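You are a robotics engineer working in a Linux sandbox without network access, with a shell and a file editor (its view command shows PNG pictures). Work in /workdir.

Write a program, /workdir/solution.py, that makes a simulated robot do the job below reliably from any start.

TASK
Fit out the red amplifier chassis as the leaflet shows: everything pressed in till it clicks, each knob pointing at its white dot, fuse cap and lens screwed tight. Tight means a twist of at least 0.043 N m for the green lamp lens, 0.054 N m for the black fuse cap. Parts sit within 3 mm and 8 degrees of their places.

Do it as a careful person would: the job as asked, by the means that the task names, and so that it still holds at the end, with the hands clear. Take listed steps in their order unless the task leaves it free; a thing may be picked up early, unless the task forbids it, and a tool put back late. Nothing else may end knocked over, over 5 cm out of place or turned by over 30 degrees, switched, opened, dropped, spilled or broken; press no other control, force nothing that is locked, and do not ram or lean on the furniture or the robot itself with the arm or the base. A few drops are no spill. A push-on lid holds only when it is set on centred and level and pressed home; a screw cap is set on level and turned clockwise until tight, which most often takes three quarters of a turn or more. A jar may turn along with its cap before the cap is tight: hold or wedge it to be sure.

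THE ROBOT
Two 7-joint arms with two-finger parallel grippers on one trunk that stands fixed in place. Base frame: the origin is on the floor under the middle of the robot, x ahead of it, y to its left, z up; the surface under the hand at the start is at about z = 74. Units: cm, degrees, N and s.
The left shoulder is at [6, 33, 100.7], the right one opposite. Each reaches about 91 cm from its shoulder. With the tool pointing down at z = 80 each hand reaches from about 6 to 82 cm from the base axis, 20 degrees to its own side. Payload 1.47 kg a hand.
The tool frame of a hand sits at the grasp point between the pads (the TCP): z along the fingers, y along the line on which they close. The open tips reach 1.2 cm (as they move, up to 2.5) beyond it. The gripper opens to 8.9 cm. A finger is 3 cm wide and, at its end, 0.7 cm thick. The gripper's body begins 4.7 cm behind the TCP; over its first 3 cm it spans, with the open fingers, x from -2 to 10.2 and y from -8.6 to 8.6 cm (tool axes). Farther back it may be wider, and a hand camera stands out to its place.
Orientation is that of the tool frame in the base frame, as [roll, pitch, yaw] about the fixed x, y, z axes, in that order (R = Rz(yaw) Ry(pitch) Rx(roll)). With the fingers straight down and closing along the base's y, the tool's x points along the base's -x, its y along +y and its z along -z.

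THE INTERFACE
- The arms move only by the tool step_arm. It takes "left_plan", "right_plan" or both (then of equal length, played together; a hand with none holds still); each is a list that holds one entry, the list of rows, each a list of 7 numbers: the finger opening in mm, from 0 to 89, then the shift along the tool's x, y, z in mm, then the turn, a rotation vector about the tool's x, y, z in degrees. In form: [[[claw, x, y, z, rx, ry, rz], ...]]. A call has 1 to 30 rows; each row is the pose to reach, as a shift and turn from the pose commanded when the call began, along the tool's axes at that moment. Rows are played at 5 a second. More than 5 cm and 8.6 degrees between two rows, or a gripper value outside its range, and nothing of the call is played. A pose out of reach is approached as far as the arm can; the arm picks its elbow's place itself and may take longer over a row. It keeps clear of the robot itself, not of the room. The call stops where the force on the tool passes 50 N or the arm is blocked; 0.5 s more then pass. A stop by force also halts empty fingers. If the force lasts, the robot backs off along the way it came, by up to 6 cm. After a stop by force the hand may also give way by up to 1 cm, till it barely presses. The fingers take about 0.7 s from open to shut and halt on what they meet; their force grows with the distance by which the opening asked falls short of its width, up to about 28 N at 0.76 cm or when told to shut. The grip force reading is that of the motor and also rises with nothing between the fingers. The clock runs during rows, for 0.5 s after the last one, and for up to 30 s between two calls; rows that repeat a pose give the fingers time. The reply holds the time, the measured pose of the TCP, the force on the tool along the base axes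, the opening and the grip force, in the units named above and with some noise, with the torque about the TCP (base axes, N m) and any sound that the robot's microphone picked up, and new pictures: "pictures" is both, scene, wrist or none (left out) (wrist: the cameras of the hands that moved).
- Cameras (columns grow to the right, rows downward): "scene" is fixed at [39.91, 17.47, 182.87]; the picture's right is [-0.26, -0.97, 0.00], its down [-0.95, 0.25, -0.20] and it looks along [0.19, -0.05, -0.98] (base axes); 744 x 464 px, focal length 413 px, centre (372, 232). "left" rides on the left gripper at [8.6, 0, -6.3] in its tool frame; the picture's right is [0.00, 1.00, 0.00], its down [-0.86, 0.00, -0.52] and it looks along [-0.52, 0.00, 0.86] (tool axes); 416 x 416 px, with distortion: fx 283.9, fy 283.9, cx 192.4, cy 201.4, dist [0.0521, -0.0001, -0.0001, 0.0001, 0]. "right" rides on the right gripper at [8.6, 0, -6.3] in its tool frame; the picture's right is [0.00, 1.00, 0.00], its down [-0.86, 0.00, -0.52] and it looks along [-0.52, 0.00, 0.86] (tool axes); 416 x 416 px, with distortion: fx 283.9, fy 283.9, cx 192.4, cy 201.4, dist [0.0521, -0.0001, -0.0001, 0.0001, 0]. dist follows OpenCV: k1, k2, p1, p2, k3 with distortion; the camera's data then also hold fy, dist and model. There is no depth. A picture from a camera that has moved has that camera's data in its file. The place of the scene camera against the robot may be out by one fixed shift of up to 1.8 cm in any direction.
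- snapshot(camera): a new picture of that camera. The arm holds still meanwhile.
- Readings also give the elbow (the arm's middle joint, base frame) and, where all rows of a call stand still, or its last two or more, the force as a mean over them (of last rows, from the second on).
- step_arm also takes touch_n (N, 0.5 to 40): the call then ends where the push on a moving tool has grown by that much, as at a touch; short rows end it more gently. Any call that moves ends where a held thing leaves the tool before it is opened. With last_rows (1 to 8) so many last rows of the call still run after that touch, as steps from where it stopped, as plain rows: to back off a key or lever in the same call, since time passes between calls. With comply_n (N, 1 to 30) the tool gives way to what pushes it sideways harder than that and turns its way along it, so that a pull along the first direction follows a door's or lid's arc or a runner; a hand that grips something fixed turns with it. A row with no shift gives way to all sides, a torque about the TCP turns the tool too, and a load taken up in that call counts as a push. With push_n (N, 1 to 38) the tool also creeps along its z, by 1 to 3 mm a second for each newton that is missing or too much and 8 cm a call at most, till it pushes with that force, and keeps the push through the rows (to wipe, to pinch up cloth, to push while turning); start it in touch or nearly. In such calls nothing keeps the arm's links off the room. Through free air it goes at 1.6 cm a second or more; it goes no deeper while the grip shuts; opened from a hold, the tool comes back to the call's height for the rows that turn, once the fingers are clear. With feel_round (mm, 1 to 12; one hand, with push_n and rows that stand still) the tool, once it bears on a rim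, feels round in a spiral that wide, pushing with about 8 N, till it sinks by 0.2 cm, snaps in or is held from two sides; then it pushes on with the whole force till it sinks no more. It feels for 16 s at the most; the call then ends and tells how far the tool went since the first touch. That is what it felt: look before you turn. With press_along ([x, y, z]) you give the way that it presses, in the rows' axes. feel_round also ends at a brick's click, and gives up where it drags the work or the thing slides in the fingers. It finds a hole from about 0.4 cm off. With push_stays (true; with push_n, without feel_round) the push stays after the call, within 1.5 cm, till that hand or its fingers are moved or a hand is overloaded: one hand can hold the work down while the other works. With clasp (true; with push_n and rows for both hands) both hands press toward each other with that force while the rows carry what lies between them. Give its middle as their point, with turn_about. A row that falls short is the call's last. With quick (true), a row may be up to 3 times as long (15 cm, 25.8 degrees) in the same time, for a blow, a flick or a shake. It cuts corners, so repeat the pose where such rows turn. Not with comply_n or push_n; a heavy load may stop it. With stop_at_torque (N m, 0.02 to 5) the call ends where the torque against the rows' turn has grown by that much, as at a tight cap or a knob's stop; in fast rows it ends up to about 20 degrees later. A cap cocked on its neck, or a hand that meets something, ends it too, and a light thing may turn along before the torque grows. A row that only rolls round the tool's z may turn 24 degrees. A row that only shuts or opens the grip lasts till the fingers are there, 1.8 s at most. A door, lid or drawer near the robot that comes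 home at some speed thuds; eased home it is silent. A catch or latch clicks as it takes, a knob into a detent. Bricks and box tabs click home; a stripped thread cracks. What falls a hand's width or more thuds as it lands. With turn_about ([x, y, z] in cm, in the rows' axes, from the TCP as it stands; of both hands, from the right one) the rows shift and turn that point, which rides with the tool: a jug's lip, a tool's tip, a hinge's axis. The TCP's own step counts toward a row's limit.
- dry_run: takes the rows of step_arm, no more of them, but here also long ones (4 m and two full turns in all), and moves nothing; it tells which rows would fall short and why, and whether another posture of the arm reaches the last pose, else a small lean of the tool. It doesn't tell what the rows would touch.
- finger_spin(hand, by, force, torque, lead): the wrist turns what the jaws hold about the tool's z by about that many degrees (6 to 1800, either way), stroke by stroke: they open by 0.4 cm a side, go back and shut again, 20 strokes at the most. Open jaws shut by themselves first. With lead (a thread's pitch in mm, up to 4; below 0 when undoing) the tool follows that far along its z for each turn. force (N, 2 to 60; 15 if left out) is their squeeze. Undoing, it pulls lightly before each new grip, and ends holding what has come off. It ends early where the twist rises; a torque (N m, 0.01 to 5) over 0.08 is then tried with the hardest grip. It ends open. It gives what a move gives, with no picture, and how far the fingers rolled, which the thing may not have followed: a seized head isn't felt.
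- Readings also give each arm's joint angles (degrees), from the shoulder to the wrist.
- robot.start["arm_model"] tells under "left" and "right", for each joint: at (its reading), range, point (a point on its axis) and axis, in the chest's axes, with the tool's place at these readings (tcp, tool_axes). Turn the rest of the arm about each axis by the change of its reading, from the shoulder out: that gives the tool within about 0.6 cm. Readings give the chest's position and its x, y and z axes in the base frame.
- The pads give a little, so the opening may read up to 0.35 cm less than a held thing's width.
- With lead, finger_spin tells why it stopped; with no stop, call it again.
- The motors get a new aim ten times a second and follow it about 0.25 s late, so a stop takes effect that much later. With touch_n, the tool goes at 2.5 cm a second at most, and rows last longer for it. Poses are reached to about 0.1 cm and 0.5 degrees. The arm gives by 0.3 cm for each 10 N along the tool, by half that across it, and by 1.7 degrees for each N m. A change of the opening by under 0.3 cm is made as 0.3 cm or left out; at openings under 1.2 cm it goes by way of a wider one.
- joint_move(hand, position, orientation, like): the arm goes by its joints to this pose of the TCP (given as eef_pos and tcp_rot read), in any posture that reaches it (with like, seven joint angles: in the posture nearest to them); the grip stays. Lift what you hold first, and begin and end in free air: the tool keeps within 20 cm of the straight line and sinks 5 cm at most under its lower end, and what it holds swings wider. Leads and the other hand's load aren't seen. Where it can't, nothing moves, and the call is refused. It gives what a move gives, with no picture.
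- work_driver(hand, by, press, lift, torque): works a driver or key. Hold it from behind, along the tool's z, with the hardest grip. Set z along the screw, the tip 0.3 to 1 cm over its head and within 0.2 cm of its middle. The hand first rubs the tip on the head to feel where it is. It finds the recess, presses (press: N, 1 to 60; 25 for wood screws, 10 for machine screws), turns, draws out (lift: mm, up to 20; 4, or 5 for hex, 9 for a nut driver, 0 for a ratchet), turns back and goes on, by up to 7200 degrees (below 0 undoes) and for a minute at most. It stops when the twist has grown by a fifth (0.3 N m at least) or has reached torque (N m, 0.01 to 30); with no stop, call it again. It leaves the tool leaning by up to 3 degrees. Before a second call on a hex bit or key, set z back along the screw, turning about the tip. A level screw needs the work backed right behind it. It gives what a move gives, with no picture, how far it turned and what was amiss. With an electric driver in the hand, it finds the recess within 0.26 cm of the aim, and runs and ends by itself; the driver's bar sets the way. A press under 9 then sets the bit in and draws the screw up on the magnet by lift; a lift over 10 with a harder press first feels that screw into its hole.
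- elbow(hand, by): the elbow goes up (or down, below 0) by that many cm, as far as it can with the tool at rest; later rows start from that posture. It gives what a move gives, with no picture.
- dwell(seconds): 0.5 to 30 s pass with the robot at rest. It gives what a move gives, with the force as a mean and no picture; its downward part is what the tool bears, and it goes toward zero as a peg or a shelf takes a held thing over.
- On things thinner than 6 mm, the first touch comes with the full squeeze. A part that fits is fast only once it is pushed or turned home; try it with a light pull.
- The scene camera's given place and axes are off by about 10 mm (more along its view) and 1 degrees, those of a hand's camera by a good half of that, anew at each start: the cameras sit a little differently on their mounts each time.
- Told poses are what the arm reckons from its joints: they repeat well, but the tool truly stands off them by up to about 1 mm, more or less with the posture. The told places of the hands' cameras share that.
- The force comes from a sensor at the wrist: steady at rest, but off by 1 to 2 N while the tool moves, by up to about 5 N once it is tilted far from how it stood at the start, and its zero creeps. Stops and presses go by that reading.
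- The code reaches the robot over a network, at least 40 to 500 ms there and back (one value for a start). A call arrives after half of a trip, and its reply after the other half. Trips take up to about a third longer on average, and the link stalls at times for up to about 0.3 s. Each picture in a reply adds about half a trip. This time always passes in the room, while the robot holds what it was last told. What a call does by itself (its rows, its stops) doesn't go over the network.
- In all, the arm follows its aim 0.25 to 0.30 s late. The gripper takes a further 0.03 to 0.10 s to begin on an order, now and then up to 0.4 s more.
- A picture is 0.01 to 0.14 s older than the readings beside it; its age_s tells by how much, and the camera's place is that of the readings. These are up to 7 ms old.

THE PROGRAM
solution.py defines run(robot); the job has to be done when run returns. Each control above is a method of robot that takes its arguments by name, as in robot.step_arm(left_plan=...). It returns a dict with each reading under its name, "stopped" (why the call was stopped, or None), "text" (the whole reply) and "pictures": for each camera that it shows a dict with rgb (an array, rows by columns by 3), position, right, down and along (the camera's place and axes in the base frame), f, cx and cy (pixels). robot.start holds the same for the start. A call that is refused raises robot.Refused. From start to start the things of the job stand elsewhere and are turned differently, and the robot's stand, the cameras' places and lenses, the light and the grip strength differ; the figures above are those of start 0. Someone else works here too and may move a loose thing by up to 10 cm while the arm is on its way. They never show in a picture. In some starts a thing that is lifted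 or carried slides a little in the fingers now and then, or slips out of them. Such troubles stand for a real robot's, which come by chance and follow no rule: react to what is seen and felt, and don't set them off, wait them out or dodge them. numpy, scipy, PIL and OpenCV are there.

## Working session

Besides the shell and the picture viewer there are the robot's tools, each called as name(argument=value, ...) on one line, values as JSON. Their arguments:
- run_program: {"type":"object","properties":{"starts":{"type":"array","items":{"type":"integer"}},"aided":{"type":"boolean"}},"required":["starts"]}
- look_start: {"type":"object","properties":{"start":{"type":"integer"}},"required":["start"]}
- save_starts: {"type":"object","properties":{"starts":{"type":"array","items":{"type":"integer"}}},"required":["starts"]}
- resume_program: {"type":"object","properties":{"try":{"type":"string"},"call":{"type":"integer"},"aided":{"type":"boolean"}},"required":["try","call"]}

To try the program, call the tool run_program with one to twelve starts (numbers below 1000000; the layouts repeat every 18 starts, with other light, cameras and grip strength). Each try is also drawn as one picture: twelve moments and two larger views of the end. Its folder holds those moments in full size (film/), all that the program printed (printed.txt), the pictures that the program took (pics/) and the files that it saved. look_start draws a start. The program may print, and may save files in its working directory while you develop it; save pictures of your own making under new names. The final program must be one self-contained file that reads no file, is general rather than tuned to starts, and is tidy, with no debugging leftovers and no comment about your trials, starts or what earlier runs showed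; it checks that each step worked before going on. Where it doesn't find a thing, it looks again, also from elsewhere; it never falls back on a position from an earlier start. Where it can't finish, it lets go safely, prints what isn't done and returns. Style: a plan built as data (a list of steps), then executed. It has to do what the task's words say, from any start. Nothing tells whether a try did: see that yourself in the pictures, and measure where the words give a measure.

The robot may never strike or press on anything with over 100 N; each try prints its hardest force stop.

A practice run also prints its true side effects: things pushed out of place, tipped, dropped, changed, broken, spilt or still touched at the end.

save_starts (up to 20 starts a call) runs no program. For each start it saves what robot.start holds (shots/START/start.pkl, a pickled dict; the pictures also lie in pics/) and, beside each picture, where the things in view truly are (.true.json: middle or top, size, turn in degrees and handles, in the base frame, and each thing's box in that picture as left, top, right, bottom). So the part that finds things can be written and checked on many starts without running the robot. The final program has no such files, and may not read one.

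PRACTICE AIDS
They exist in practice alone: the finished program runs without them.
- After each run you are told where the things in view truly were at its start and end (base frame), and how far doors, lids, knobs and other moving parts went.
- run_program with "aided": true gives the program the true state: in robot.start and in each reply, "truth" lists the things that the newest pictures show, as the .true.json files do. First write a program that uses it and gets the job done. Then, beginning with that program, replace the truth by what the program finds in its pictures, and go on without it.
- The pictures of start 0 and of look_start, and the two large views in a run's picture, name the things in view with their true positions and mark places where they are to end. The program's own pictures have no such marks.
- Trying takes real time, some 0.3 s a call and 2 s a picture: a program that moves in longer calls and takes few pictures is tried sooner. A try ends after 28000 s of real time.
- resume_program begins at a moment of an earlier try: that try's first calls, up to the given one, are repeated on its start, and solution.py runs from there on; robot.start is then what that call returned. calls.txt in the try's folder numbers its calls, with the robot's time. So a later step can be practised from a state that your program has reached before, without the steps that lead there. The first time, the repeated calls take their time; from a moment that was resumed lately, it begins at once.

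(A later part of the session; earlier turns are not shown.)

```bash
cd /workdir; grep -v '^jm\|^ t' runs/012_start14/log.txt | cut -c1-420 | sed 's/stopped in row . (left hand): the force on the tool changed by as much as was asked; the commanded pose now li/TOUCH/'
```

```text
down t 16.4 l [52.06, 3.99, 81.73] F [0.4, 0.8, 0.2] T [-0.1, 0.06, -0.08] gap 5.47 0.0  
grip t 18.8 l [52.08, 3.98, 81.75] F [0.4, 0.9, 0.3] T [-0.12, 0.01, -0.07] gap 3.8 27.4  
mouth z [72.34 -0.57 88.34]
touch! t 30.6 l [72.31, -0.6, 88.22] F [0.5, 0.8, 0.5] T [-0.11, 0.03, -0.08] gap 3.84 27.6 TOUCH 
push t 32.1 l [72.31, -0.6, 88.24] F [0.1, 1.1, 2.3] T [-0.05, 0.02, -0.06] gap 3.8 27.7  
push t 33.7 l [72.3, -0.6, 88.17] F [-0.1, 0.8, 3.9] T [-0.12, 0.07, -0.09] gap 3.8 27.0  
push t 35.3 l [72.32, -0.61, 88.15] F [-0.4, 1.2, 4.4] T [-0.11, 0.07, -0.09] gap 3.8 27.2  
push t 36.9 l [72.35, -0.59, 88.08] F [-1.0, 1.5, 5.8] T [-0.13, 0.08, -0.1] gap 3.8 28.1  
push t 38.4 l [72.35, -0.59, 88.05] F [-0.9, 1.5, 7.3] T [-0.04, 0.11, -0.07] gap 3.8 27.7  
push t 40.0 l [72.34, -0.6, 87.92] F [-0.7, 1.1, 6.8] T [-0.05, 0.05, -0.04] gap 3.84 27.8  
push t 41.6 l [72.35, -0.61, 87.9] F [-1.4, 1.5, 8.3] T [-0.03, 0.08, -0.06] gap 3.8 27.8  
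push t 43.2 l [72.37, -0.62, 87.88] F [-1.5, 1.6, 9.3] T [-0.01, 0.07, -0.07] gap 3.8 27.8  
push t 44.7 l [72.36, -0.62, 87.86] F [-0.8, 1.7, 9.8] T [-0.04, 0.03, -0.08] gap 3.84 27.9  
push t 46.3 l [72.39, -0.64, 87.83] F [-1.2, 1.9, 11.5] T [-0.02, 0.05, -0.07] gap 3.84 27.6  
push t 47.9 l [72.41, -0.64, 87.81] F [-1.1, 1.1, 12.2] T [-0.09, 0.04, -0.06] gap 3.8 28.0  
push t 49.5 l [72.45, -0.68, 87.79] F [-1.2, 0.8, 12.1] T [-0.2, 0.05, -0.06] gap 3.8 27.7  
push! t 51.0 l [72.54, -0.73, 87.76] F [-0.7, 1.2, 14.4] T [-0.1, 0.03, -0.08] gap 3.84 28.0  
push t 52.6 l [72.54, -0.75, 87.74] F [-0.8, 0.7, 14.8] T [-0.16, 0.05, -0.06] gap 3.84 27.6  
push t 54.1 l [72.57, -0.76, 87.72] F [-0.6, 0.9, 16.1] T [-0.06, 0.01, -0.04] gap 3.84 27.9  
push t 55.8 l [72.58, -0.73, 87.68] F [0.9, 0.4, 16.9] T [-0.1, -0.08, -0.06] gap 3.84 27.9  
open t 59.3 l [72.58, -0.73, 87.69] F [-0.1, 0.8, 0.2] T [-0.09, 0.0, -0.06] gap 5.47 0.0  
  TRUTH tan-based rectifier valve [73.0, -1.0, 85.6] -91.0 3
   posture off [ 23.6   0.7  -6.7 148.7 -47.7  -6.2  40.9] [ 29.12   0.76 -11.89 148.98 -45.89  -6.39  39.43]
down t 71.7 l [51.97, 10.61, 81.28] F [0.0, 0.7, 0.2] T [-0.08, 0.01, -0.06] gap 4.55 0.0  
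grip t 74.1 l [51.96, 10.62, 81.28] F [0.1, 0.6, 0.4] T [-0.06, 0.03, -0.05] gap 2.92 23.7  
REFUSED it found no way there; nothing moved [  85.8   20.3  -76.3  115.7 -129.6  -32.3  134.2] [ 51.71  23.45 -36.37 106.6  -63.26  -5.62  63.48]
```

```bash
cd /workdir; ls; ls runs; wc -l src/*.py; cat src/a_head.py
```

```text
ba.py
cal0.pkl
cams0.pkl
common.py
kin_test.py
lg.py
m.py
mock.py
mont.py
ov.py
pics
runs
shots
solution.py
src
start0
tr.py
002_start8
003_start1
004_start8
005_start10
006_start0
007_start0
008_start0
009_start0
010_start0
011_start14
012_start14
   85 src/a_head.py
  184 src/b_robot.py
   11 src/e1.py
   19 src/e2.py
   22 src/e3.py
   16 src/e4.py
   21 src/x_exp.py
  115 src/x_hand.py
   47 src/x_kin.py
   69 src/x_lib.py
  589 total
"""Fits out the amplifier chassis as its leaflet shows. Lengths are in cm, angles in degrees."""
import cv2
import numpy as np
from scipy import ndimage
from scipy.optimize import least_squares
from scipy.spatial.transform import Rotation

HANDS = ("left", "right")
X, Y, Z = np.eye(3)


class Trouble(Exception):
    """A step did not go as planned."""


# ---------------------------------------------------------------- geometry

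def unit(v):
    v = np.asarray(v, float)
    return v / np.linalg.norm(v, axis=-1, keepdims=True)


def turn(axis, degrees):
    return Rotation.from_rotvec(np.asarray(axis, float) * degrees, degrees=True).as_matrix()


def rotvec(R):
    return Rotation.from_matrix(R).as_rotvec(degrees=True)


def pose(p=(0, 0, 0), R=None):
    T = np.eye(4)
    T[:3, 3] = p
    if R is not None:
        T[:3, :3] = R
    return T


def inverse(T):
    return pose(-T[:3, :3].T @ T[:3, 3], T[:3, :3].T)


def apply(T, points):
    return np.asarray(points, float) @ T[:3, :3].T + T[:3, 3]


def shifted(T, d):
    return pose(T[:3, 3] + d, T[:3, :3])


def between(A, B, t):
    """The pose at the fraction t of the straight way from A to B."""
    w = rotvec(A[:3, :3].T @ B[:3, :3])
    return pose(A[:3, 3] + t * (B[:3, 3] - A[:3, 3]), A[:3, :3] @ turn(w, t))


def apart(A, B):
    """Distance and angle between two poses."""
    return np.linalg.norm(A[:3, 3] - B[:3, 3]), np.linalg.norm(rotvec(A[:3, :3].T @ B[:3, :3]))


def along(p, axis):
    """A pose at p with its z along the axis and its y level."""
    z = unit(axis)
    y = Y if abs(z[2]) > 0.9 else unit(np.cross(Z, z))
    x = unit(np.cross(y, z))
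    return pose(p, np.c_[x, np.cross(z, x), z])


def heading(v):
    return np.degrees(np.arctan2(v[1], v[0]))


def level(degrees):
    return np.array([np.cos(np.radians(degrees)), np.sin(np.radians(degrees)), 0.0])


def wrap(degrees):
    return (degrees + 180.0) % 360.0 - 180.0


def pointing(yaw, lean=0.0, roll=0.0):
    """Tool axes: fingers down, leant toward the heading yaw, camera ahead of them at roll 0."""
    return turn(Z, yaw) @ turn(Y, -lean) @ np.diag([1.0, -1.0, -1.0]) @ turn(Z, roll)
```

```bash
cd /workdir; cat src/b_robot.py; cat src/x_hand.py
```

```text
# ---------------------------------------------------------------- the robot's body

# Spheres round the left arm with all joints at zero: link, offset from the shoulder, radius.
ARM_SPHERES = np.array([
    (1, 0, -3, 9, 6.5), (1, 0, -1, 16, 5.5), (2, 1, 1, 23, 5.5), (2, 5.3, 4, 29.3, 5.5),
    (3, 5.3, -4, 29.3, 5.5), (3, 1, -3, 35, 5.5), (3, -2.5, -1, 41, 5.3), (3, -2.5, 0, 46, 4.6),
    (4, -2.5, 0, 49, 4.4), (4, -2.5, 3.5, 52.5, 3.3), (4, -2.5, 6, 56, 3.0), (4, -2.5, 6.5, 60, 3.2),
    (4, -2.5, 5.5, 63.5, 4.1), (5, -2.5, -1.5, 63.5, 4.9), (5, -2.5, 2, 63.5, 4.4),
    (5, -10.1, 0, 62.3, 4.8), (5, -7.5, 0, 66.5, 4.4), (5, -10.1, 0, 68, 4.3)])
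CAMERA_IN_TOOL = pose((8.6, 0, -6.3), np.c_[Y, unit((-0.8562, 0, -0.5166)), unit((-0.5166, 0, 0.8562))])
PAD_LENGTH = 3.8


def tip_reach(gap):
    """How far the finger tips stand beyond the TCP at this opening."""
    return np.sqrt(5.5 ** 2 - (gap / 2 - 0.9) ** 2) - 3.0


def hand_spheres(gap):
    """Spheres (x, y, z, radius) that fill the gripper and its camera, in tool axes."""
    tip, half = tip_reach(gap), gap / 2
    swing = np.arcsin((half - 0.9) / 5.5) + 0.3
    out = []
    for s in (-1, 1):
        for back, r in ((0.35, 0.35), (0.95, 0.4), (1.7, 0.5), (2.5, 0.52), (3.3, 0.55)):
            out += [(x * (1.55 - r), s * (half + r), tip - back, r) for x in (-1, -0.33, 0.33, 1)]
        out += [(x, s * (half + 1.1), tip - 4.5, 0.8) for x in (-0.8, 0.8)]
        out += [(x, s * (half / 2 + 1.5), tip / 2 - 6.0, 0.8) for x in (-0.8, 0.8)]
        out += [(0, s * (half + 2.5), tip - 6.0, 1.0),
                (0, s * (3.5 + 5.3 * np.sin(swing)), -9.06 + 5.3 * np.cos(swing), 0.9)]
    out += [(x, y, -5.6, 1.0) for x in (-1.1, 1.1) for y in np.linspace(-4, 4, 6)]
    for z, r in ((-7.3, 2.5), (-10, 3.0), (-12.7, 3.5)):
        out += [(0, y * (5.2 - r), z, r) for y in (-1, 0, 1)]
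    out += [(0, 0, -16.5, 4.2), (0, 4.6, -16.3, 1.5), (0, -4.6, -16.3, 1.5),
            (9.3, 0, -7.4, 2.2), (7, 0, -9.2, 0.9), (5, 0, -10.6, 0.9)]
    out += [(-5.1, y, z, 1.6) for y in (-0.9, 0.9) for z in (-8.3, -10.3)]
    return np.array(out)


class Arm:
    """Kinematics of one arm; every method takes a batch of postures."""

    def __init__(self, start, side):
        model = start["arm_model"][side]
        points, axes = np.array(model["point"], float), unit(model["axis"])
        tool = pose(model["tcp"], np.array(model["tool_axes"], float).T)
        for j, angle in enumerate(model["at"]):
            R = turn(axes[j], -angle)
            back = pose(points[j] - R @ points[j], R)
            points[j + 1:], axes[j + 1:] = apply(back, points[j + 1:]), axes[j + 1:] @ R.T
            tool = back @ tool
        chest = np.array(start["chest position"], float)
        self.points, self.axes = points + chest, np.round(axes)
        self.tool = pose(tool[:3, 3] + chest, np.round(tool[:3, :3]))
        self.shoulder = self.points[0]
        self.mirror = 1 if side == "left" else -1
        self.low, self.high = (np.array(model["range"], float) + [6, -6]).T
        self.low[3] = 24.0
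        self.link = ARM_SPHERES[:, 0].astype(int)
        self.centres = ARM_SPHERES[:, 1:4] * [1, self.mirror, 1] + self.shoulder
        self.cross = np.array([np.cross(np.eye(3), a) for a in self.axes])

    def frames(self, q):
        q = np.radians(np.atleast_2d(q))[..., None, None]
        step = np.tile(np.eye(4), (len(q), 7, 1, 1))
        step[..., :3, :3] += np.sin(q) * self.cross + (1 - np.cos(q)) * (self.cross @ self.cross)
        step[..., :3, 3] = self.points - (step[..., :3, :3] @ self.points[..., None])[..., 0]
        for j in range(1, 7):
            step[:, j] = step[:, j - 1] @ step[:, j]
        return step

    def forward(self, q):
        return self.frames(q)[:, 6] @ self.tool

    def spheres(self, q):
        """Centres of the arm's spheres, and the tool's poses."""
        F = self.frames(q)
        L = F[:, self.link]
        return (L[..., :3, :3] @ self.centres[..., None])[..., 0] + L[..., :3, 3], F[:, 6] @ self.tool

    def solve(self, q, target, rounds=40):
        """Postures near q that put the tool at the target(s), and whether each got there."""
        q = np.array(np.atleast_2d(q), float)
        target = np.broadcast_to(target, (len(q), 4, 4))
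        miss = np.full(len(q), np.inf)
        live = np.arange(len(q))
        for _ in range(rounds):
            F = self.frames(q[live])
            T, goal = F[:, 6] @ self.tool, target[live]
            spin = Rotation.from_matrix(goal[:, :3, :3] @ T[:, :3, :3].transpose(0, 2, 1)).as_rotvec()
            error = np.c_[goal[:, :3, 3] - T[:, :3, 3], 20 * spin]
            miss[live] = np.linalg.norm(error, axis=1)
            going = miss[live] > 0.01
            if not going.any():
                break
            live, F, T, error = live[going], F[going], T[going], error[going]
            axes = (F[..., :3, :3] @ self.axes[..., None])[..., 0]
            points = (F[..., :3, :3] @ self.points[..., None])[..., 0] + F[..., :3, 3]
            J = np.concatenate([np.cross(axes, T[:, None, :3, 3] - points), 20 * axes], 2)
            error *= np.minimum(1, 12 / miss[live])[:, None]
            change = J @ np.linalg.solve(J.transpose(0, 2, 1) @ J + 0.4 * np.eye(6), error[..., None])
            q[live] = np.clip(q[live] + np.degrees(change[..., 0]), self.low, self.high)
        return q, miss < 0.05

    def follow(self, q, poses):
        """The postures that rows through these poses lead to, and whether all were reached."""
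        q = np.atleast_2d(q)
        way, fine = [], np.ones(len(q), bool)
        for T in poses:
            nxt, reached = self.solve(q, T, 12)
            fine &= reached & (np.abs(nxt - q).max(1) < 25)
            q = nxt
            way.append(q)
        return np.stack(way, 1), fine

    def seeds(self, target):
        """Elbow-up postures to start from, with the wrist bent either way."""
        wrist = target[:3, 3] - 24.7 * target[:3, 2] - self.shoulder
        base = -self.mirror * heading(wrist)
        reach = np.clip(np.linalg.norm(wrist), 25, 64)
        lift, bend = np.interp(reach, [25, 45, 64], [-40, 5, 60]), np.interp(reach, [25, 45, 64], [140, 110, 40])
        return np.array([(base + a, lift, -1.3 * a, bend, j5, j6, j7)
                         for a in (-30, 0, 30) for j5, j6 in ((0, 50), (0, -40), (-110, 40), (110, 40))
                         for j7 in (-90, 90)])

    def within_reach(self, targets):
        """A quick test that leaves out poses which no posture can reach."""
        z = targets[:, :3, 2]
        d = targets[:, :3, 3] - 24.67 * z - self.shoulder
        axial = (d * z).sum(1)
        radial = np.sqrt(np.maximum((d * d).sum(1) - axial ** 2, 0))
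        return np.hypot(radial - 7.6, axial) < 64.6


# ---------------------------------------------------------------- obstacles

class Solids:
    """Boxes (pose, half sizes) and cylinders (pose of the middle, radius, half length)."""

    def __init__(self, boxes=(), cylinders=()):
        self.boxes, self.cylinders = list(boxes), list(cylinders)

    def __add__(self, other):
        return Solids(self.boxes + other.boxes, self.cylinders + other.cylinders)

    def clearance(self, centres, radii):
        """The least gap between the solids and each of a batch of sphere sets."""
        least = np.full(centres.shape[0], 50.0)
        centres = centres.astype(np.float32)
        middle = centres.mean(1)
        span = np.linalg.norm(centres - middle[:, None], axis=2).max(1) + radii.max()
        for T, *size in self.boxes + self.cylinders:
            near = np.flatnonzero(self.distance(middle, T, size) - span < np.minimum(least, 4.0))
            if len(near):
                gaps = (self.distance(centres[near], T, size) - radii).min(1)
                least[near] = np.minimum(least[near], gaps)
        return np.minimum(least, 4.0)

    @staticmethod
    def distance(points, T, size):
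        local = (points - T[:3, 3].astype(np.float32)) @ T[:3, :3].astype(np.float32)
        x, y, z = np.abs(local[..., 0]), np.abs(local[..., 1]), np.abs(local[..., 2])
        if len(size) == 1:
            out = [x - float(size[0][0]), y - float(size[0][1]), z - float(size[0][2])]
        else:
            out = [np.hypot(x, y) - float(size[0]), z - float(size[1])]
        outside = np.sqrt(sum(np.maximum(o, 0) ** 2 for o in out))
        return outside + np.minimum(np.maximum.reduce(out), 0)


def box(low, high, frame=np.eye(4)):
    low, high = np.array(low, float), np.array(high, float)
    return frame @ pose((low + high) / 2), (high - low) / 2


def cylinder(frame, radius, bottom, top):
    return frame @ pose((0, 0, (bottom + top) / 2)), radius, (top - bottom) / 2


def carried(poses, spheres):
    """Centres of spheres given in tool axes, for a batch of tool poses."""
    return spheres[:, :3] @ poses[:, :3, :3].transpose(0, 2, 1) + poses[:, None, :3, 3]

import pickle, builtins, time, json
_LOG=open('log.txt','w')
def log(*a): builtins.print(*a,file=_LOG,flush=True)
np.set_printoptions(precision=2,suppress=True,linewidth=170)
class Bot:
    def __init__(s,robot):
        s.r=robot; s.st=robot.start; s.arm={h:Arm(robot.start,h) for h in HANDS}
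        s.cmd={h:s.pose(h) for h in HANDS}; s.gap={h:min(8.9,s.st[h+'_finger_gap']) for h in HANDS}
        s.log=[]; s.rng=np.random.default_rng(0); s.truth={}; s.load={h:np.zeros((0,4)) for h in HANDS}
    def pose(s,h): return pose(s.st[h+'_eef_pos'],Rotation.from_euler('xyz',s.st[h+'_tcp_rot'],degrees=True).as_matrix())
    def q(s,h): return np.array(s.st[h+'_joint angles'])
    def note(s,h,tag=''):
        st=s.st
        extra=[l for l in st['text'].split('\n') if not l.startswith(('left_','right_','chest','clock','left joints allow','right joints allow','stop'))]
        log(tag,'t',st['clock'],h[0],st[h+'_eef_pos'],'F',st[h+'_wrist_force'],'T',st[h+'_ft_torque'],'gap',st[h+'_finger_gap'],st[h+'_grasp_force'],(st['stopped'] or '')[:110],extra or '')
    def line(s,h,T=None,gap=None,step=2.5,deg=7.,hold=0,tag='',**kw):
        A=s.cmd[h]; T=A if T is None else T
        gap=s.gap[h] if gap is None else gap; s.gap[h]=gap
        while True:
            A=s.cmd[h]; D=inverse(A)@T; d=D[:3,3]; w=rotvec(D[:3,:3])
            n=max(1,int(np.ceil(max(np.linalg.norm(d)/step,np.linalg.norm(w)/deg)))); m=min(n,30-hold)
            rows=[[float(gap*10),*map(float,10*d*k/n),*map(float,w*k/n)] for k in range(1,m+1)]
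            if m==n: rows+=[rows[-1]]*hold
            s.st=s.r.step_arm(**{h+'_plan':[rows]},**kw)
            s.cmd[h]=between(A,T,m/n)
            if s.st['stopped'] or apart(s.pose(h),s.cmd[h])[0]>1.5 or 'push_n' in kw:
                s.cmd[h]=s.pose(h); s.note(h,tag+'!'); return False
            if m==n: break
        s.note(h,tag); return True
    def free(s,h,q,solids,gap=None):
        c,T=s.arm[h].spheres(q); hs=np.r_[hand_spheres(gap or s.gap[h]),s.load[h]]
        o='left' if h=='right' else 'right'; oc,oT=s.arm[o].spheres(s.q(o))
        oc=np.r_[oc[0],apply(oT[0],[(0,0,-1),(0,0,-9),(9,0,-7)])]; orad=np.r_[ARM_SPHERES[:,4],6,9,3]
        hc=carried(T,hs); al=np.concatenate([c,hc[:,::6]],1); ar=np.r_[ARM_SPHERES[:,4],hs[::6,3]]
        other=(np.linalg.norm(al[:,:,None]-oc,axis=3)-ar[:,None]-orad).min((1,2))-3
        sc=np.concatenate([c[:,:9],np.broadcast_to(s.arm[h].shoulder+[[0,0,0],[0,0,-9],[0,0,-18]],(len(c),3,3))],1); sr=np.r_[ARM_SPHERES[:9,4],8,7,7]
        own=(np.linalg.norm(np.concatenate([c[:,-4:],hc[:,-24:]],1)[:,:,None]-sc[:,None],axis=3)-np.r_[ARM_SPHERES[-4:,4],hs[-24:,3]][:,None]-sr)
        own[:,:4,7:9]=9
        other=np.minimum(other,own.min((1,2))-1)
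        return np.minimum(np.minimum(solids.clearance(c,ARM_SPHERES[:,4])-0.7,solids.clearance(hc,hs[:,3])),other)
    def postures(s,h,T,solids,margin=0.5):
        a=s.arm[h]; q,ok=a.solve(np.r_[a.seeds(T),[s.q(h)]],T,60); q=q[ok]
        if not len(q): return q,np.zeros(0)
        c=s.free(h,q,solids); q,c=q[c>margin],c[c>margin]
        cost=np.abs(q-s.q(h)).sum(1)/200-np.minimum(c,3)*0.5+np.abs(q[:,[2,4,6]]).max(1)/100+np.abs(q[:,2])/100
        o=np.argsort(cost); return q[o],cost[o]
    def route(s,h,goal,solids):
        a=s.arm[h]; q0=s.q(h); need=min(1.0,s.free(h,np.array([q0,goal]),solids).min()-0.15)
        def ok(p,q):
            n=int(np.abs(p-q).max()/2)+2; return s.free(h,np.linspace(p,q,n),solids).min()>=need
        if ok(q0,goal): return [goal]
        trees=[([q0],[-1]),([goal],[-1])]
        lo=np.maximum(np.minimum(q0,goal)-45,a.low); hi=np.minimum(np.maximum(q0,goal)+45,a.high)
        for it in range(1500):
            A,B=trees[it%2],trees[1-it%2]; r=s.rng.uniform(lo,hi)
            i=int(np.argmin(np.linalg.norm(np.array(A[0])-r,axis=1))); d=r-A[0][i]; new=A[0][i]+d*min(1,25/np.abs(d).max())
            if not ok(A[0][i],new): continue
            A[0].append(new);A[1].append(i)
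            j=int(np.argmin(np.linalg.norm(np.array(B[0])-new,axis=1)))
            if ok(new,B[0][j]):
                def back(t,i):
                    o=[]
                    while i>=0: o.append(t[0][i]); i=t[1][i]
                    return o
                way=back(A,len(A[0])-1)[::-1]+back(B,j)
                if it%2: way=way[::-1]
                out=[];i=0
                while i<len(way)-1:
                    j=next(j for j in range(len(way)-1,i,-1) if j==i+1 or ok(way[i],way[j])); out.append(way[j]); i=j
                return out
        raise Trouble('no route')
    def legs(s,h,a,b):
        T=s.arm[h].forward(np.linspace(a,b,9))[:,:3,3]
        off=np.linalg.norm(T-np.linspace(T[0],T[-1],9),axis=1).max()
        if off<8 and T[:,2].min()>min(T[0,2],T[-1,2])-2 and np.abs(a-b).max()<100: return [b]
        return s.legs(h,a,(a+b)/2)+s.legs(h,(a+b)/2,b)
    def goq(s,h,q,solids):
        for w in s.route(h,q,solids):
            for v in s.legs(h,s.q(h),w):
                T=s.arm[h].forward(v)[0]
                try: s.st=s.r.joint_move(hand=h,position=T[:3,3].tolist(),orientation=Rotation.from_matrix(T[:3,:3]).as_euler('xyz',degrees=True).tolist(),like=v.tolist())
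                except s.r.Refused as e:
                    log('REFUSED',e,s.q(h),v); raise
                s.cmd[h]=T; s.note(h,'jm'); 
                if np.abs(s.q(h)-v).max()>5: log('   posture off',s.q(h),v)
                if s.st['stopped']: raise Trouble('stopped')
    def goto(s,h,T,solids,margin=0.5):
        q,c=s.postures(h,T,solids,margin)
        if not len(q): log('no posture',T[:3,3],T[:3,2]); return False
        s.goq(h,q[0],solids); return True
    def snap(s,cam,tag=''):
        r=s.r.snapshot(camera=cam); p=r['pictures'][cam]; s.last=r
        s.log.append(dict(cam=cam,tag=tag,pic=p,truth=r.get('truth'),q={h:s.q(h) for h in HANDS},poses={h:s.pose(h) for h in HANDS}))
        return r.get('truth')
    def view(s,h,target,dist,cam_yaw,cam_lean,solids,tag='',rolls=(0,30,-30,60,-60,90,-90,180)):
        for r in rolls:
            C=pose((0,0,0),pointing(cam_yaw,cam_lean,r+90)); C[:3,3]=np.array(target)-dist*C[:3,2]
            if s.goto(h,C@inverse(CAMERA_IN_TOOL),solids,1.0): return s.snap(h,tag) or True
    def save(s): pickle.dump(s.log,open('log.pkl','wb'))
def things(t,key): return [x for x in t if key in x['name']]
def room(t):
    f=np.array(things(t,'cartridge')[0]['centre'])*[1,1,0]+[0,0,74]; F=pose(f)
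    c=things(t,'chassis')[0]; C=pose(c['centre'][:2]+[74],turn(Z,c['yaw']))
    S=Solids([box((-11.5,-13.5,-4),(76,56.5,0),F),box((-90,57,-74),(90,90,150),F),box((-13,-90,-74),(90,-13.5,70),F),box((-2,-2,0),(2,45,2),F),
      box((-22,-10,0),(22,10,5.7),C),box((-5,5,0),(20,10,11),C),box((36,-14,0),(76,57,30),F),box((-20,-48,60),(17,48,74))])
    return F,C,S
def truepose(x):
    R=turn(Z,x['yaw'])@turn(X,x['tilt']); return pose(x['centre'],R)
def partsol(t,skip=None):
    c=[]
    for x in t:
        if 'chassis' in x['name'] or x is skip: continue
        if 'knob' in x['name']: c.append((pose(x['centre']),1.8,1.0))
        else: c.append((truepose(x),x['size'][0]/2,x['size'][2]/2))
    return Solids((),c)
```

```bash
cd /workdir; cat src/x_exp.py src/e4.py; cat mock.py lg.py m.py common.py tr.py
```

```text
SEAT=dict(cap=(-16.5,6.9,7.1),rect=(17.5,.6,7.1),o2=(9.5,.6,7.1),o1=(2,.6,7.1),p3=(-5.6,.6,6.7),p2=(-11.8,.6,6.7),p1=(-18,.6,6.7),fuse=(17.5,-6.3,7.1),lamp=(11,-6.3,6.55),**{f'k{i+1}':(-18.5+5.6*i,-6.3,7.15) for i in range(5)})
def foot(x):
    T=truepose(x); return T@pose((0,0,-x['size'][2]/2))
def grasp(s,lean,k,gap,roll=0):
    "tool in part frame: fingers lean toward +x"
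    R=pointing(0,lean,roll); return pose(np.array([0,0,s])+R[:,2]*(k-tip_reach(gap)),R)
def pick(b,h,T,w,S,open_=1.6):
    b.line(h,gap=w+open_,hold=2)
    if not b.goto(h,shifted(T,-T[:3,2]*5+Z*2),S,0.2): raise Trouble('pick')
    b.line(h,shifted(T,-T[:3,2]*3))
    b.line(h,T,step=0.5,touch_n=6,tag='down')
    b.line(h,gap=max(w-1,0),hold=4,tag='grip'); b.snap(h,'held')
    b.line(h,shifted(b.cmd[h],Z*3),step=1); b.line(h,shifted(b.cmd[h],Z*10)); b.snap(h,'held')
def steps(b,h,d,n,tag,lim=32):
    for i in range(n):
        b.line(h,shifted(b.cmd[h],d),hold=2,tag=tag)
        if abs(b.st[h+'_wrist_force'][2])>lim or b.st['stopped'] or 'click' in b.st['text']: break
def release(b,h,w):
    b.line(h,gap=w+1.6,hold=3,tag='open'); b.line(h,shifted(b.cmd[h],-b.cmd[h][:3,2]*6)); b.snap(h,'done');b.line(h,shifted(b.cmd[h],Z*8))
def show(b,key):
    for x in things(b.snap('scene'),key): log('  TRUTH',x['name'],x['centre'],x['yaw'],x['tilt'])
def run(robot):
  b=Bot(robot); t=robot.start['truth']; F,C,S0=room(t); h='left'
  try:
    b.goto('right',pose((25,-25,108),pointing(30,0,0)),S0)
    for key,idx,seat,s,w,off in (('rectifier',0,'rect',6.5,3.9,0.0),('output',1,'o2',6,3.0,0.2),('output',0,'o1',6,3.0,0.35)):
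        x=things(t,key)[idx]; S=S0+partsol(t,x); G=grasp(s,35,1.5,w)
        pick(b,h,pose(foot(x)[:3,3],turn(Z,-25))@G,w,S)
        T=pose(apply(C,SEAT[seat])+[0,off,0],turn(Z,-25))@G
        b.goto(h,shifted(T,Z*8),S0); b.line(h,shifted(T,Z*1)); b.snap(h,'over'); log('mouth z',T[:3,3])
        b.line(h,shifted(T,-Z*1.5),step=0.2,touch_n=3,tag='touch')
        if off==0: steps(b,h,-Z*0.15,16,'push')
        else:
            b.line(h,hold=3,push_n=30,feel_round=4,press_along=(T[:3,:3].T@-Z).tolist(),tag='feel'); log(b.st['stopped'])
        b.snap(h,'in'); release(b,h,w); show(b,key)
    log(apply(C,[SEAT[k] for k in('rect','o2','o1')]))
  finally: b.save()
import sys,os,pickle,json,numpy as np
from scipy.spatial.transform import Rotation
def truth(i):
    T={}
    for c in ('scene',):
        for t in json.load(open(f'/workdir/shots/{i}/pics/000_{c}.true.json'))['things']: T[(t['name'],tuple(t['centre']))]=t
    return list(T.values())
class Mock:
    class Refused(Exception): pass
    def __init__(s,G,i):
        s.G=G; s.start=pickle.load(open(f'/workdir/shots/{i}/start.pkl','rb')); s.start['truth']=truth(i)
        s.arm={h:G['Arm'](s.start,h) for h in('left','right')}; s.q={h:np.array(s.start[h+'_joint angles']) for h in s.arm}; s.gap={h:8.88 for h in s.arm}; s.n=0
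    def rep(s):
        r=dict(s.start); r['text']=''; s.n+=1
        for h in s.arm:
            T=s.arm[h].forward(s.q[h])[0]; r[h+'_eef_pos']=T[:3,3].round(2).tolist(); r[h+'_tcp_rot']=Rotation.from_matrix(T[:3,:3]).as_euler('xyz',degrees=True).tolist(); r[h+'_joint angles']=s.q[h].tolist(); r[h+'_finger_gap']=s.gap[h]
        return r
    def step_arm(s,**kw):
        for h in s.arm:
            if h+'_plan' in kw:
                T=s.arm[h].forward(s.q[h])[0]; rows=kw[h+'_plan'][0]; assert len(rows)<=30
                for r in rows:
                    s.gap[h]=r[0]/10; q,ok=s.arm[h].solve(s.q[h],T@s.G['pose'](np.array(r[1:4])/10,s.G['turn'](r[4:7],1))); s.q[h]=q[0]
                    if not ok[0]: print('mock: row short')
        return s.rep()
    def joint_move(s,hand,position,orientation,like=None): s.q[hand]=np.array(like); return s.rep()
    def snapshot(s,camera): return s.rep()
    def dwell(s,seconds): return s.rep()
    def finger_spin(s,**kw): return s.rep()
if __name__=='__main__':
    os.makedirs('/tmp/mock',exist_ok=True); os.chdir('/tmp/mock'); G={}
    exec(compile(open('/workdir/solution.py').read(),'/workdir/solution.py','exec'),G)
    m=Mock(G,int(sys.argv[1])); G['run'](m); print('mock ok',m.n)
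import sys,pickle
from m import *
L=pickle.load(open(sys.argv[1]+'/log.pkl','rb')); cols=int(sys.argv[2]); sc=float(sys.argv[3])
idx=eval(sys.argv[4]) if len(sys.argv)>4 else range(len(L))
ims=[]
for i in idx:
    im=np.array(L[i]['pic']['rgb']); cv2.putText(im,f"{i} {L[i]['tag']}",(3,12),0,0.4,(255,255,0),1); ims.append(im)
mont(ims,cols,'/workdir/pics/m.png',sc); print(len(L))
import sys,glob,numpy as np,cv2
from PIL import Image
def mont(ims,cols,out,scale=1):
    ims=[cv2.resize(i,None,fx=scale,fy=scale,interpolation=cv2.INTER_CUBIC) if scale!=1 else i for i in ims]
    H=max(i.shape[0] for i in ims);W=max(i.shape[1] for i in ims)
    rows=(len(ims)+cols-1)//cols
    M=np.zeros((rows*H,cols*W,3),np.uint8)
    for k,i in enumerate(ims): M[k//cols*H:k//cols*H+i.shape[0],k%cols*W:k%cols*W+i.shape[1]]=i
    Image.fromarray(M).save(out)
if __name__=='__main__':
    cols=int(sys.argv[1]);scale=float(sys.argv[2])
    ims=[]
    for f in sys.argv[3:]:
        im=np.array(Image.open(f).convert('RGB')); cv2.putText(im,f.split('/')[-1][:-4],(3,12),0,0.4,(255,255,0),1); ims.append(im)
    mont(ims,cols,'/workdir/pics/m.png',scale)
import os,sys,pickle,json,time
exec(open('/workdir/src/a_head.py').read())
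from m import mont
from PIL import Image
np.set_printoptions(precision=3,suppress=True,linewidth=170)
def campose(p): return pose(p['position'],np.c_[p['right'],p['down'],p['along']])
def projT(p,T,Xs):
    d=(np.asarray(Xs,float)-T[:3,3])@T[:3,:3];x=d[...,:2]/d[...,2:]
    if 'dist' in p: x=x*(1+p['dist'][0]*(x**2).sum(-1,keepdims=True))
    return x*p['f']+[p['cx'],p['cy']]
def save(im,n='m'): Image.fromarray(np.clip(im,0,255).astype(np.uint8)).save(f'/workdir/pics/{n}.png')
import json,pickle
for i in range(18):
    T={}
    for c in ('scene','left','right'):
        for t in json.load(open(f'shots/{i}/pics/000_{c}.true.json'))['things']:
            T[(t['name'],tuple(t['centre']))]=t
    s=pickle.load(open(f'shots/{i}/start.pkl','rb'))
    print('==',i,s['left_eef_pos'],s['right_eef_pos'],s['chest position'])
    out=[]
    for k,t in sorted(T.items()):
        out.append(f"{t['name'].split()[-2][:4]}{t['name'].split()[-1][:3]}({t['centre'][0]:.0f},{t['centre'][1]:.0f},{t['centre'][2]:.1f}) y{t['yaw']:.0f} t{t['tilt']}")
    print('; '.join(out))
```

```bash
cd /workdir; python lg.py runs/012_start14 3 1.2; cat runs/012_start14/log.txt | cut -c1-220; cat runs/012_start14/printed.txt | tail -30
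```

```text
8
jm t 2.2 r [36.58, -16.73, 106.84] F [-0.1, -0.5, -0.3] T [0.06, 0.01, 0.01] gap 8.88 0.1  
jm t 4.5 r [23.16, -25.8, 104.49] F [-0.1, -0.6, -0.4] T [0.07, 0.0, 0.02] gap 8.88 0.1  
jm t 6.2 r [25.03, -25.01, 108.05] F [0.2, -0.1, -0.1] T [0.01, 0.03, 0.0] gap 8.88 0.1  
 t 8.1 l [45.05, 30.23, 108.44] F [0.0, 0.0, 0.0] T [-0.01, 0.0, 0.0] gap 5.47 0.0  
jm t 10.3 l [55.83, 31.37, 103.47] F [0.4, 1.4, 0.5] T [-0.22, 0.09, -0.07] gap 5.47 0.1  
jm t 12.6 l [49.37, 5.23, 87.8] F [0.2, 0.7, 0.2] T [-0.09, 0.03, -0.06] gap 5.47 0.1  
 t 14.0 l [50.54, 4.73, 84.28] F [0.1, 0.8, 0.3] T [-0.1, 0.05, -0.07] gap 5.47 0.0  
down t 16.4 l [52.06, 3.99, 81.73] F [0.4, 0.8, 0.2] T [-0.1, 0.06, -0.08] gap 5.47 0.0  
grip t 18.8 l [52.08, 3.98, 81.75] F [0.4, 0.9, 0.3] T [-0.12, 0.01, -0.07] gap 3.8 27.4  
 t 21.2 l [52.13, 4.03, 84.91] F [1.1, 0.4, 0.9] T [-0.06, 0.15, -0.09] gap 3.8 27.4  
 t 23.0 l [51.99, 4.0, 94.74] F [0.3, 0.8, -0.4] T [-0.1, 0.03, -0.07] gap 3.8 27.7  
jm t 25.8 l [72.34, -0.63, 96.29] F [0.3, 0.9, -0.1] T [-0.11, 0.07, -0.08] gap 3.8 27.8  
 t 27.3 l [72.32, -0.57, 89.4] F [0.1, 0.7, -0.4] T [-0.08, 0.03, -0.06] gap 3.8 27.8  
mouth z [72.34 -0.57 88.34]
touch! t 30.6 l [72.31, -0.6, 88.22] F [0.5, 0.8, 0.5] T [-0.11, 0.03, -0.08] gap 3.84 27.6 stopped in row 9 (left hand): the force on the tool changed by as much as was asked; the commanded pose now li 
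push t 32.1 l [72.31, -0.6, 88.24] F [0.1, 1.1, 2.3] T [-0.05, 0.02, -0.06] gap 3.8 27.7  
push t 33.7 l [72.3, -0.6, 88.17] F [-0.1, 0.8, 3.9] T [-0.12, 0.07, -0.09] gap 3.8 27.0  
push t 35.3 l [72.32, -0.61, 88.15] F [-0.4, 1.2, 4.4] T [-0.11, 0.07, -0.09] gap 3.8 27.2  
push t 36.9 l [72.35, -0.59, 88.08] F [-1.0, 1.5, 5.8] T [-0.13, 0.08, -0.1] gap 3.8 28.1  
push t 38.4 l [72.35, -0.59, 88.05] F [-0.9, 1.5, 7.3] T [-0.04, 0.11, -0.07] gap 3.8 27.7  
push t 40.0 l [72.34, -0.6, 87.92] F [-0.7, 1.1, 6.8] T [-0.05, 0.05, -0.04] gap 3.84 27.8  
push t 41.6 l [72.35, -0.61, 87.9] F [-1.4, 1.5, 8.3] T [-0.03, 0.08, -0.06] gap 3.8 27.8  
push t 43.2 l [72.37, -0.62, 87.88] F [-1.5, 1.6, 9.3] T [-0.01, 0.07, -0.07] gap 3.8 27.8  
push t 44.7 l [72.36, -0.62, 87.86] F [-0.8, 1.7, 9.8] T [-0.04, 0.03, -0.08] gap 3.84 27.9  
push t 46.3 l [72.39, -0.64, 87.83] F [-1.2, 1.9, 11.5] T [-0.02, 0.05, -0.07] gap 3.84 27.6  
push t 47.9 l [72.41, -0.64, 87.81] F [-1.1, 1.1, 12.2] T [-0.09, 0.04, -0.06] gap 3.8 28.0  
push t 49.5 l [72.45, -0.68, 87.79] F [-1.2, 0.8, 12.1] T [-0.2, 0.05, -0.06] gap 3.8 27.7  
push! t 51.0 l [72.54, -0.73, 87.76] F [-0.7, 1.2, 14.4] T [-0.1, 0.03, -0.08] gap 3.84 28.0  
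push t 52.6 l [72.54, -0.75, 87.74] F [-0.8, 0.7, 14.8] T [-0.16, 0.05, -0.06] gap 3.84 27.6  
push t 54.1 l [72.57, -0.76, 87.72] F [-0.6, 0.9, 16.1] T [-0.06, 0.01, -0.04] gap 3.84 27.9  
push t 55.8 l [72.58, -0.73, 87.68] F [0.9, 0.4, 16.9] T [-0.1, -0.08, -0.06] gap 3.84 27.9  
open t 59.3 l [72.58, -0.73, 87.69] F [-0.1, 0.8, 0.2] T [-0.09, 0.0, -0.06] gap 5.47 0.0  
 t 61.0 l [69.14, 0.99, 90.7] F [0.2, 0.9, 0.1] T [-0.11, 0.02, -0.08] gap 5.47 0.0  
 t 63.4 l [69.24, 0.85, 98.67] F [0.1, 0.8, 0.1] T [-0.1, 0.02, -0.06] gap 5.47 0.1  
  TRUTH tan-based rectifier valve [73.0, -1.0, 85.6] -91.0 3
 t 65.8 l [69.25, 0.85, 98.7] F [0.0, 0.8, 0.1] T [-0.1, 0.0, -0.06] gap 4.55 0.1  
jm t 68.0 l [49.41, 11.92, 87.46] F [0.2, 0.6, 0.0] T [-0.07, 0.02, -0.05] gap 4.55 0.2  
   posture off [ 23.6   0.7  -6.7 148.7 -47.7  -6.2  40.9] [ 29.12   0.76 -11.89 148.98 -45.89  -6.39  39.43]
 t 69.6 l [50.45, 11.33, 83.79] F [0.1, 0.4, 0.0] T [-0.05, 0.0, -0.04] gap 4.55 0.0  
down t 71.7 l [51.97, 10.61, 81.28] F [0.0, 0.7, 0.2] T [-0.08, 0.01, -0.06] gap 4.55 0.0  
grip t 74.1 l [51.96, 10.62, 81.28] F [0.1, 0.6, 0.4] T [-0.06, 0.03, -0.05] gap 2.92 23.7  
 t 76.4 l [51.96, 10.59, 84.35] F [-0.1, 0.7, -0.2] T [-0.08, -0.01, -0.06] gap 2.92 23.7  
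 t 78.3 l [51.97, 10.66, 94.28] F [0.2, 0.7, -0.3] T [-0.09, 0.03, -0.07] gap 2.92 23.3  
REFUSED it found no way there; nothing moved [  85.8   20.3  -76.3  115.7 -129.6  -32.3  134.2] [ 51.71  23.45 -36.37 106.6  -63.26  -5.62  63.48]
Traceback (most recent call last):
  File "solution.py", line 414, in run
    b.goto(h,shifted(T,Z*8),S0); b.line(h,shifted(T,Z*1)); b.snap(h,'over'); log('mouth z',T[:3,3])
    ~~~~~~^^^^^^^^^^^^^^^^^^^^^
  File "solution.py", line 359, in goto
    s.goq(h,q[0],solids); return True
    ~~~~~^^^^^^^^^^^^^^^
  File "solution.py", line 350, in goq
    try: s.st=s.r.joint_move(hand=h,position=T[:3,3].tolist(),orientation=Rotation.from_matrix(T[:3,:3]).as_euler('xyz',degrees=True).tolist(),like=v.tolist())
              ~~~~~~~~~~~~~~^^^^^^^^^^^^^^^^^^^^^^^^^^^^^^^^^^^^^^^^^^^^^^^^^^^^^^^^^^^^^^^^^^^^^^^^^^^^^^^^^^^^^^^^^^^^^^^^^^^^^^^^^^^^^^^^^^^^^^^^^^^^^^^^^^^
Refused: it found no way there; nothing moved
```

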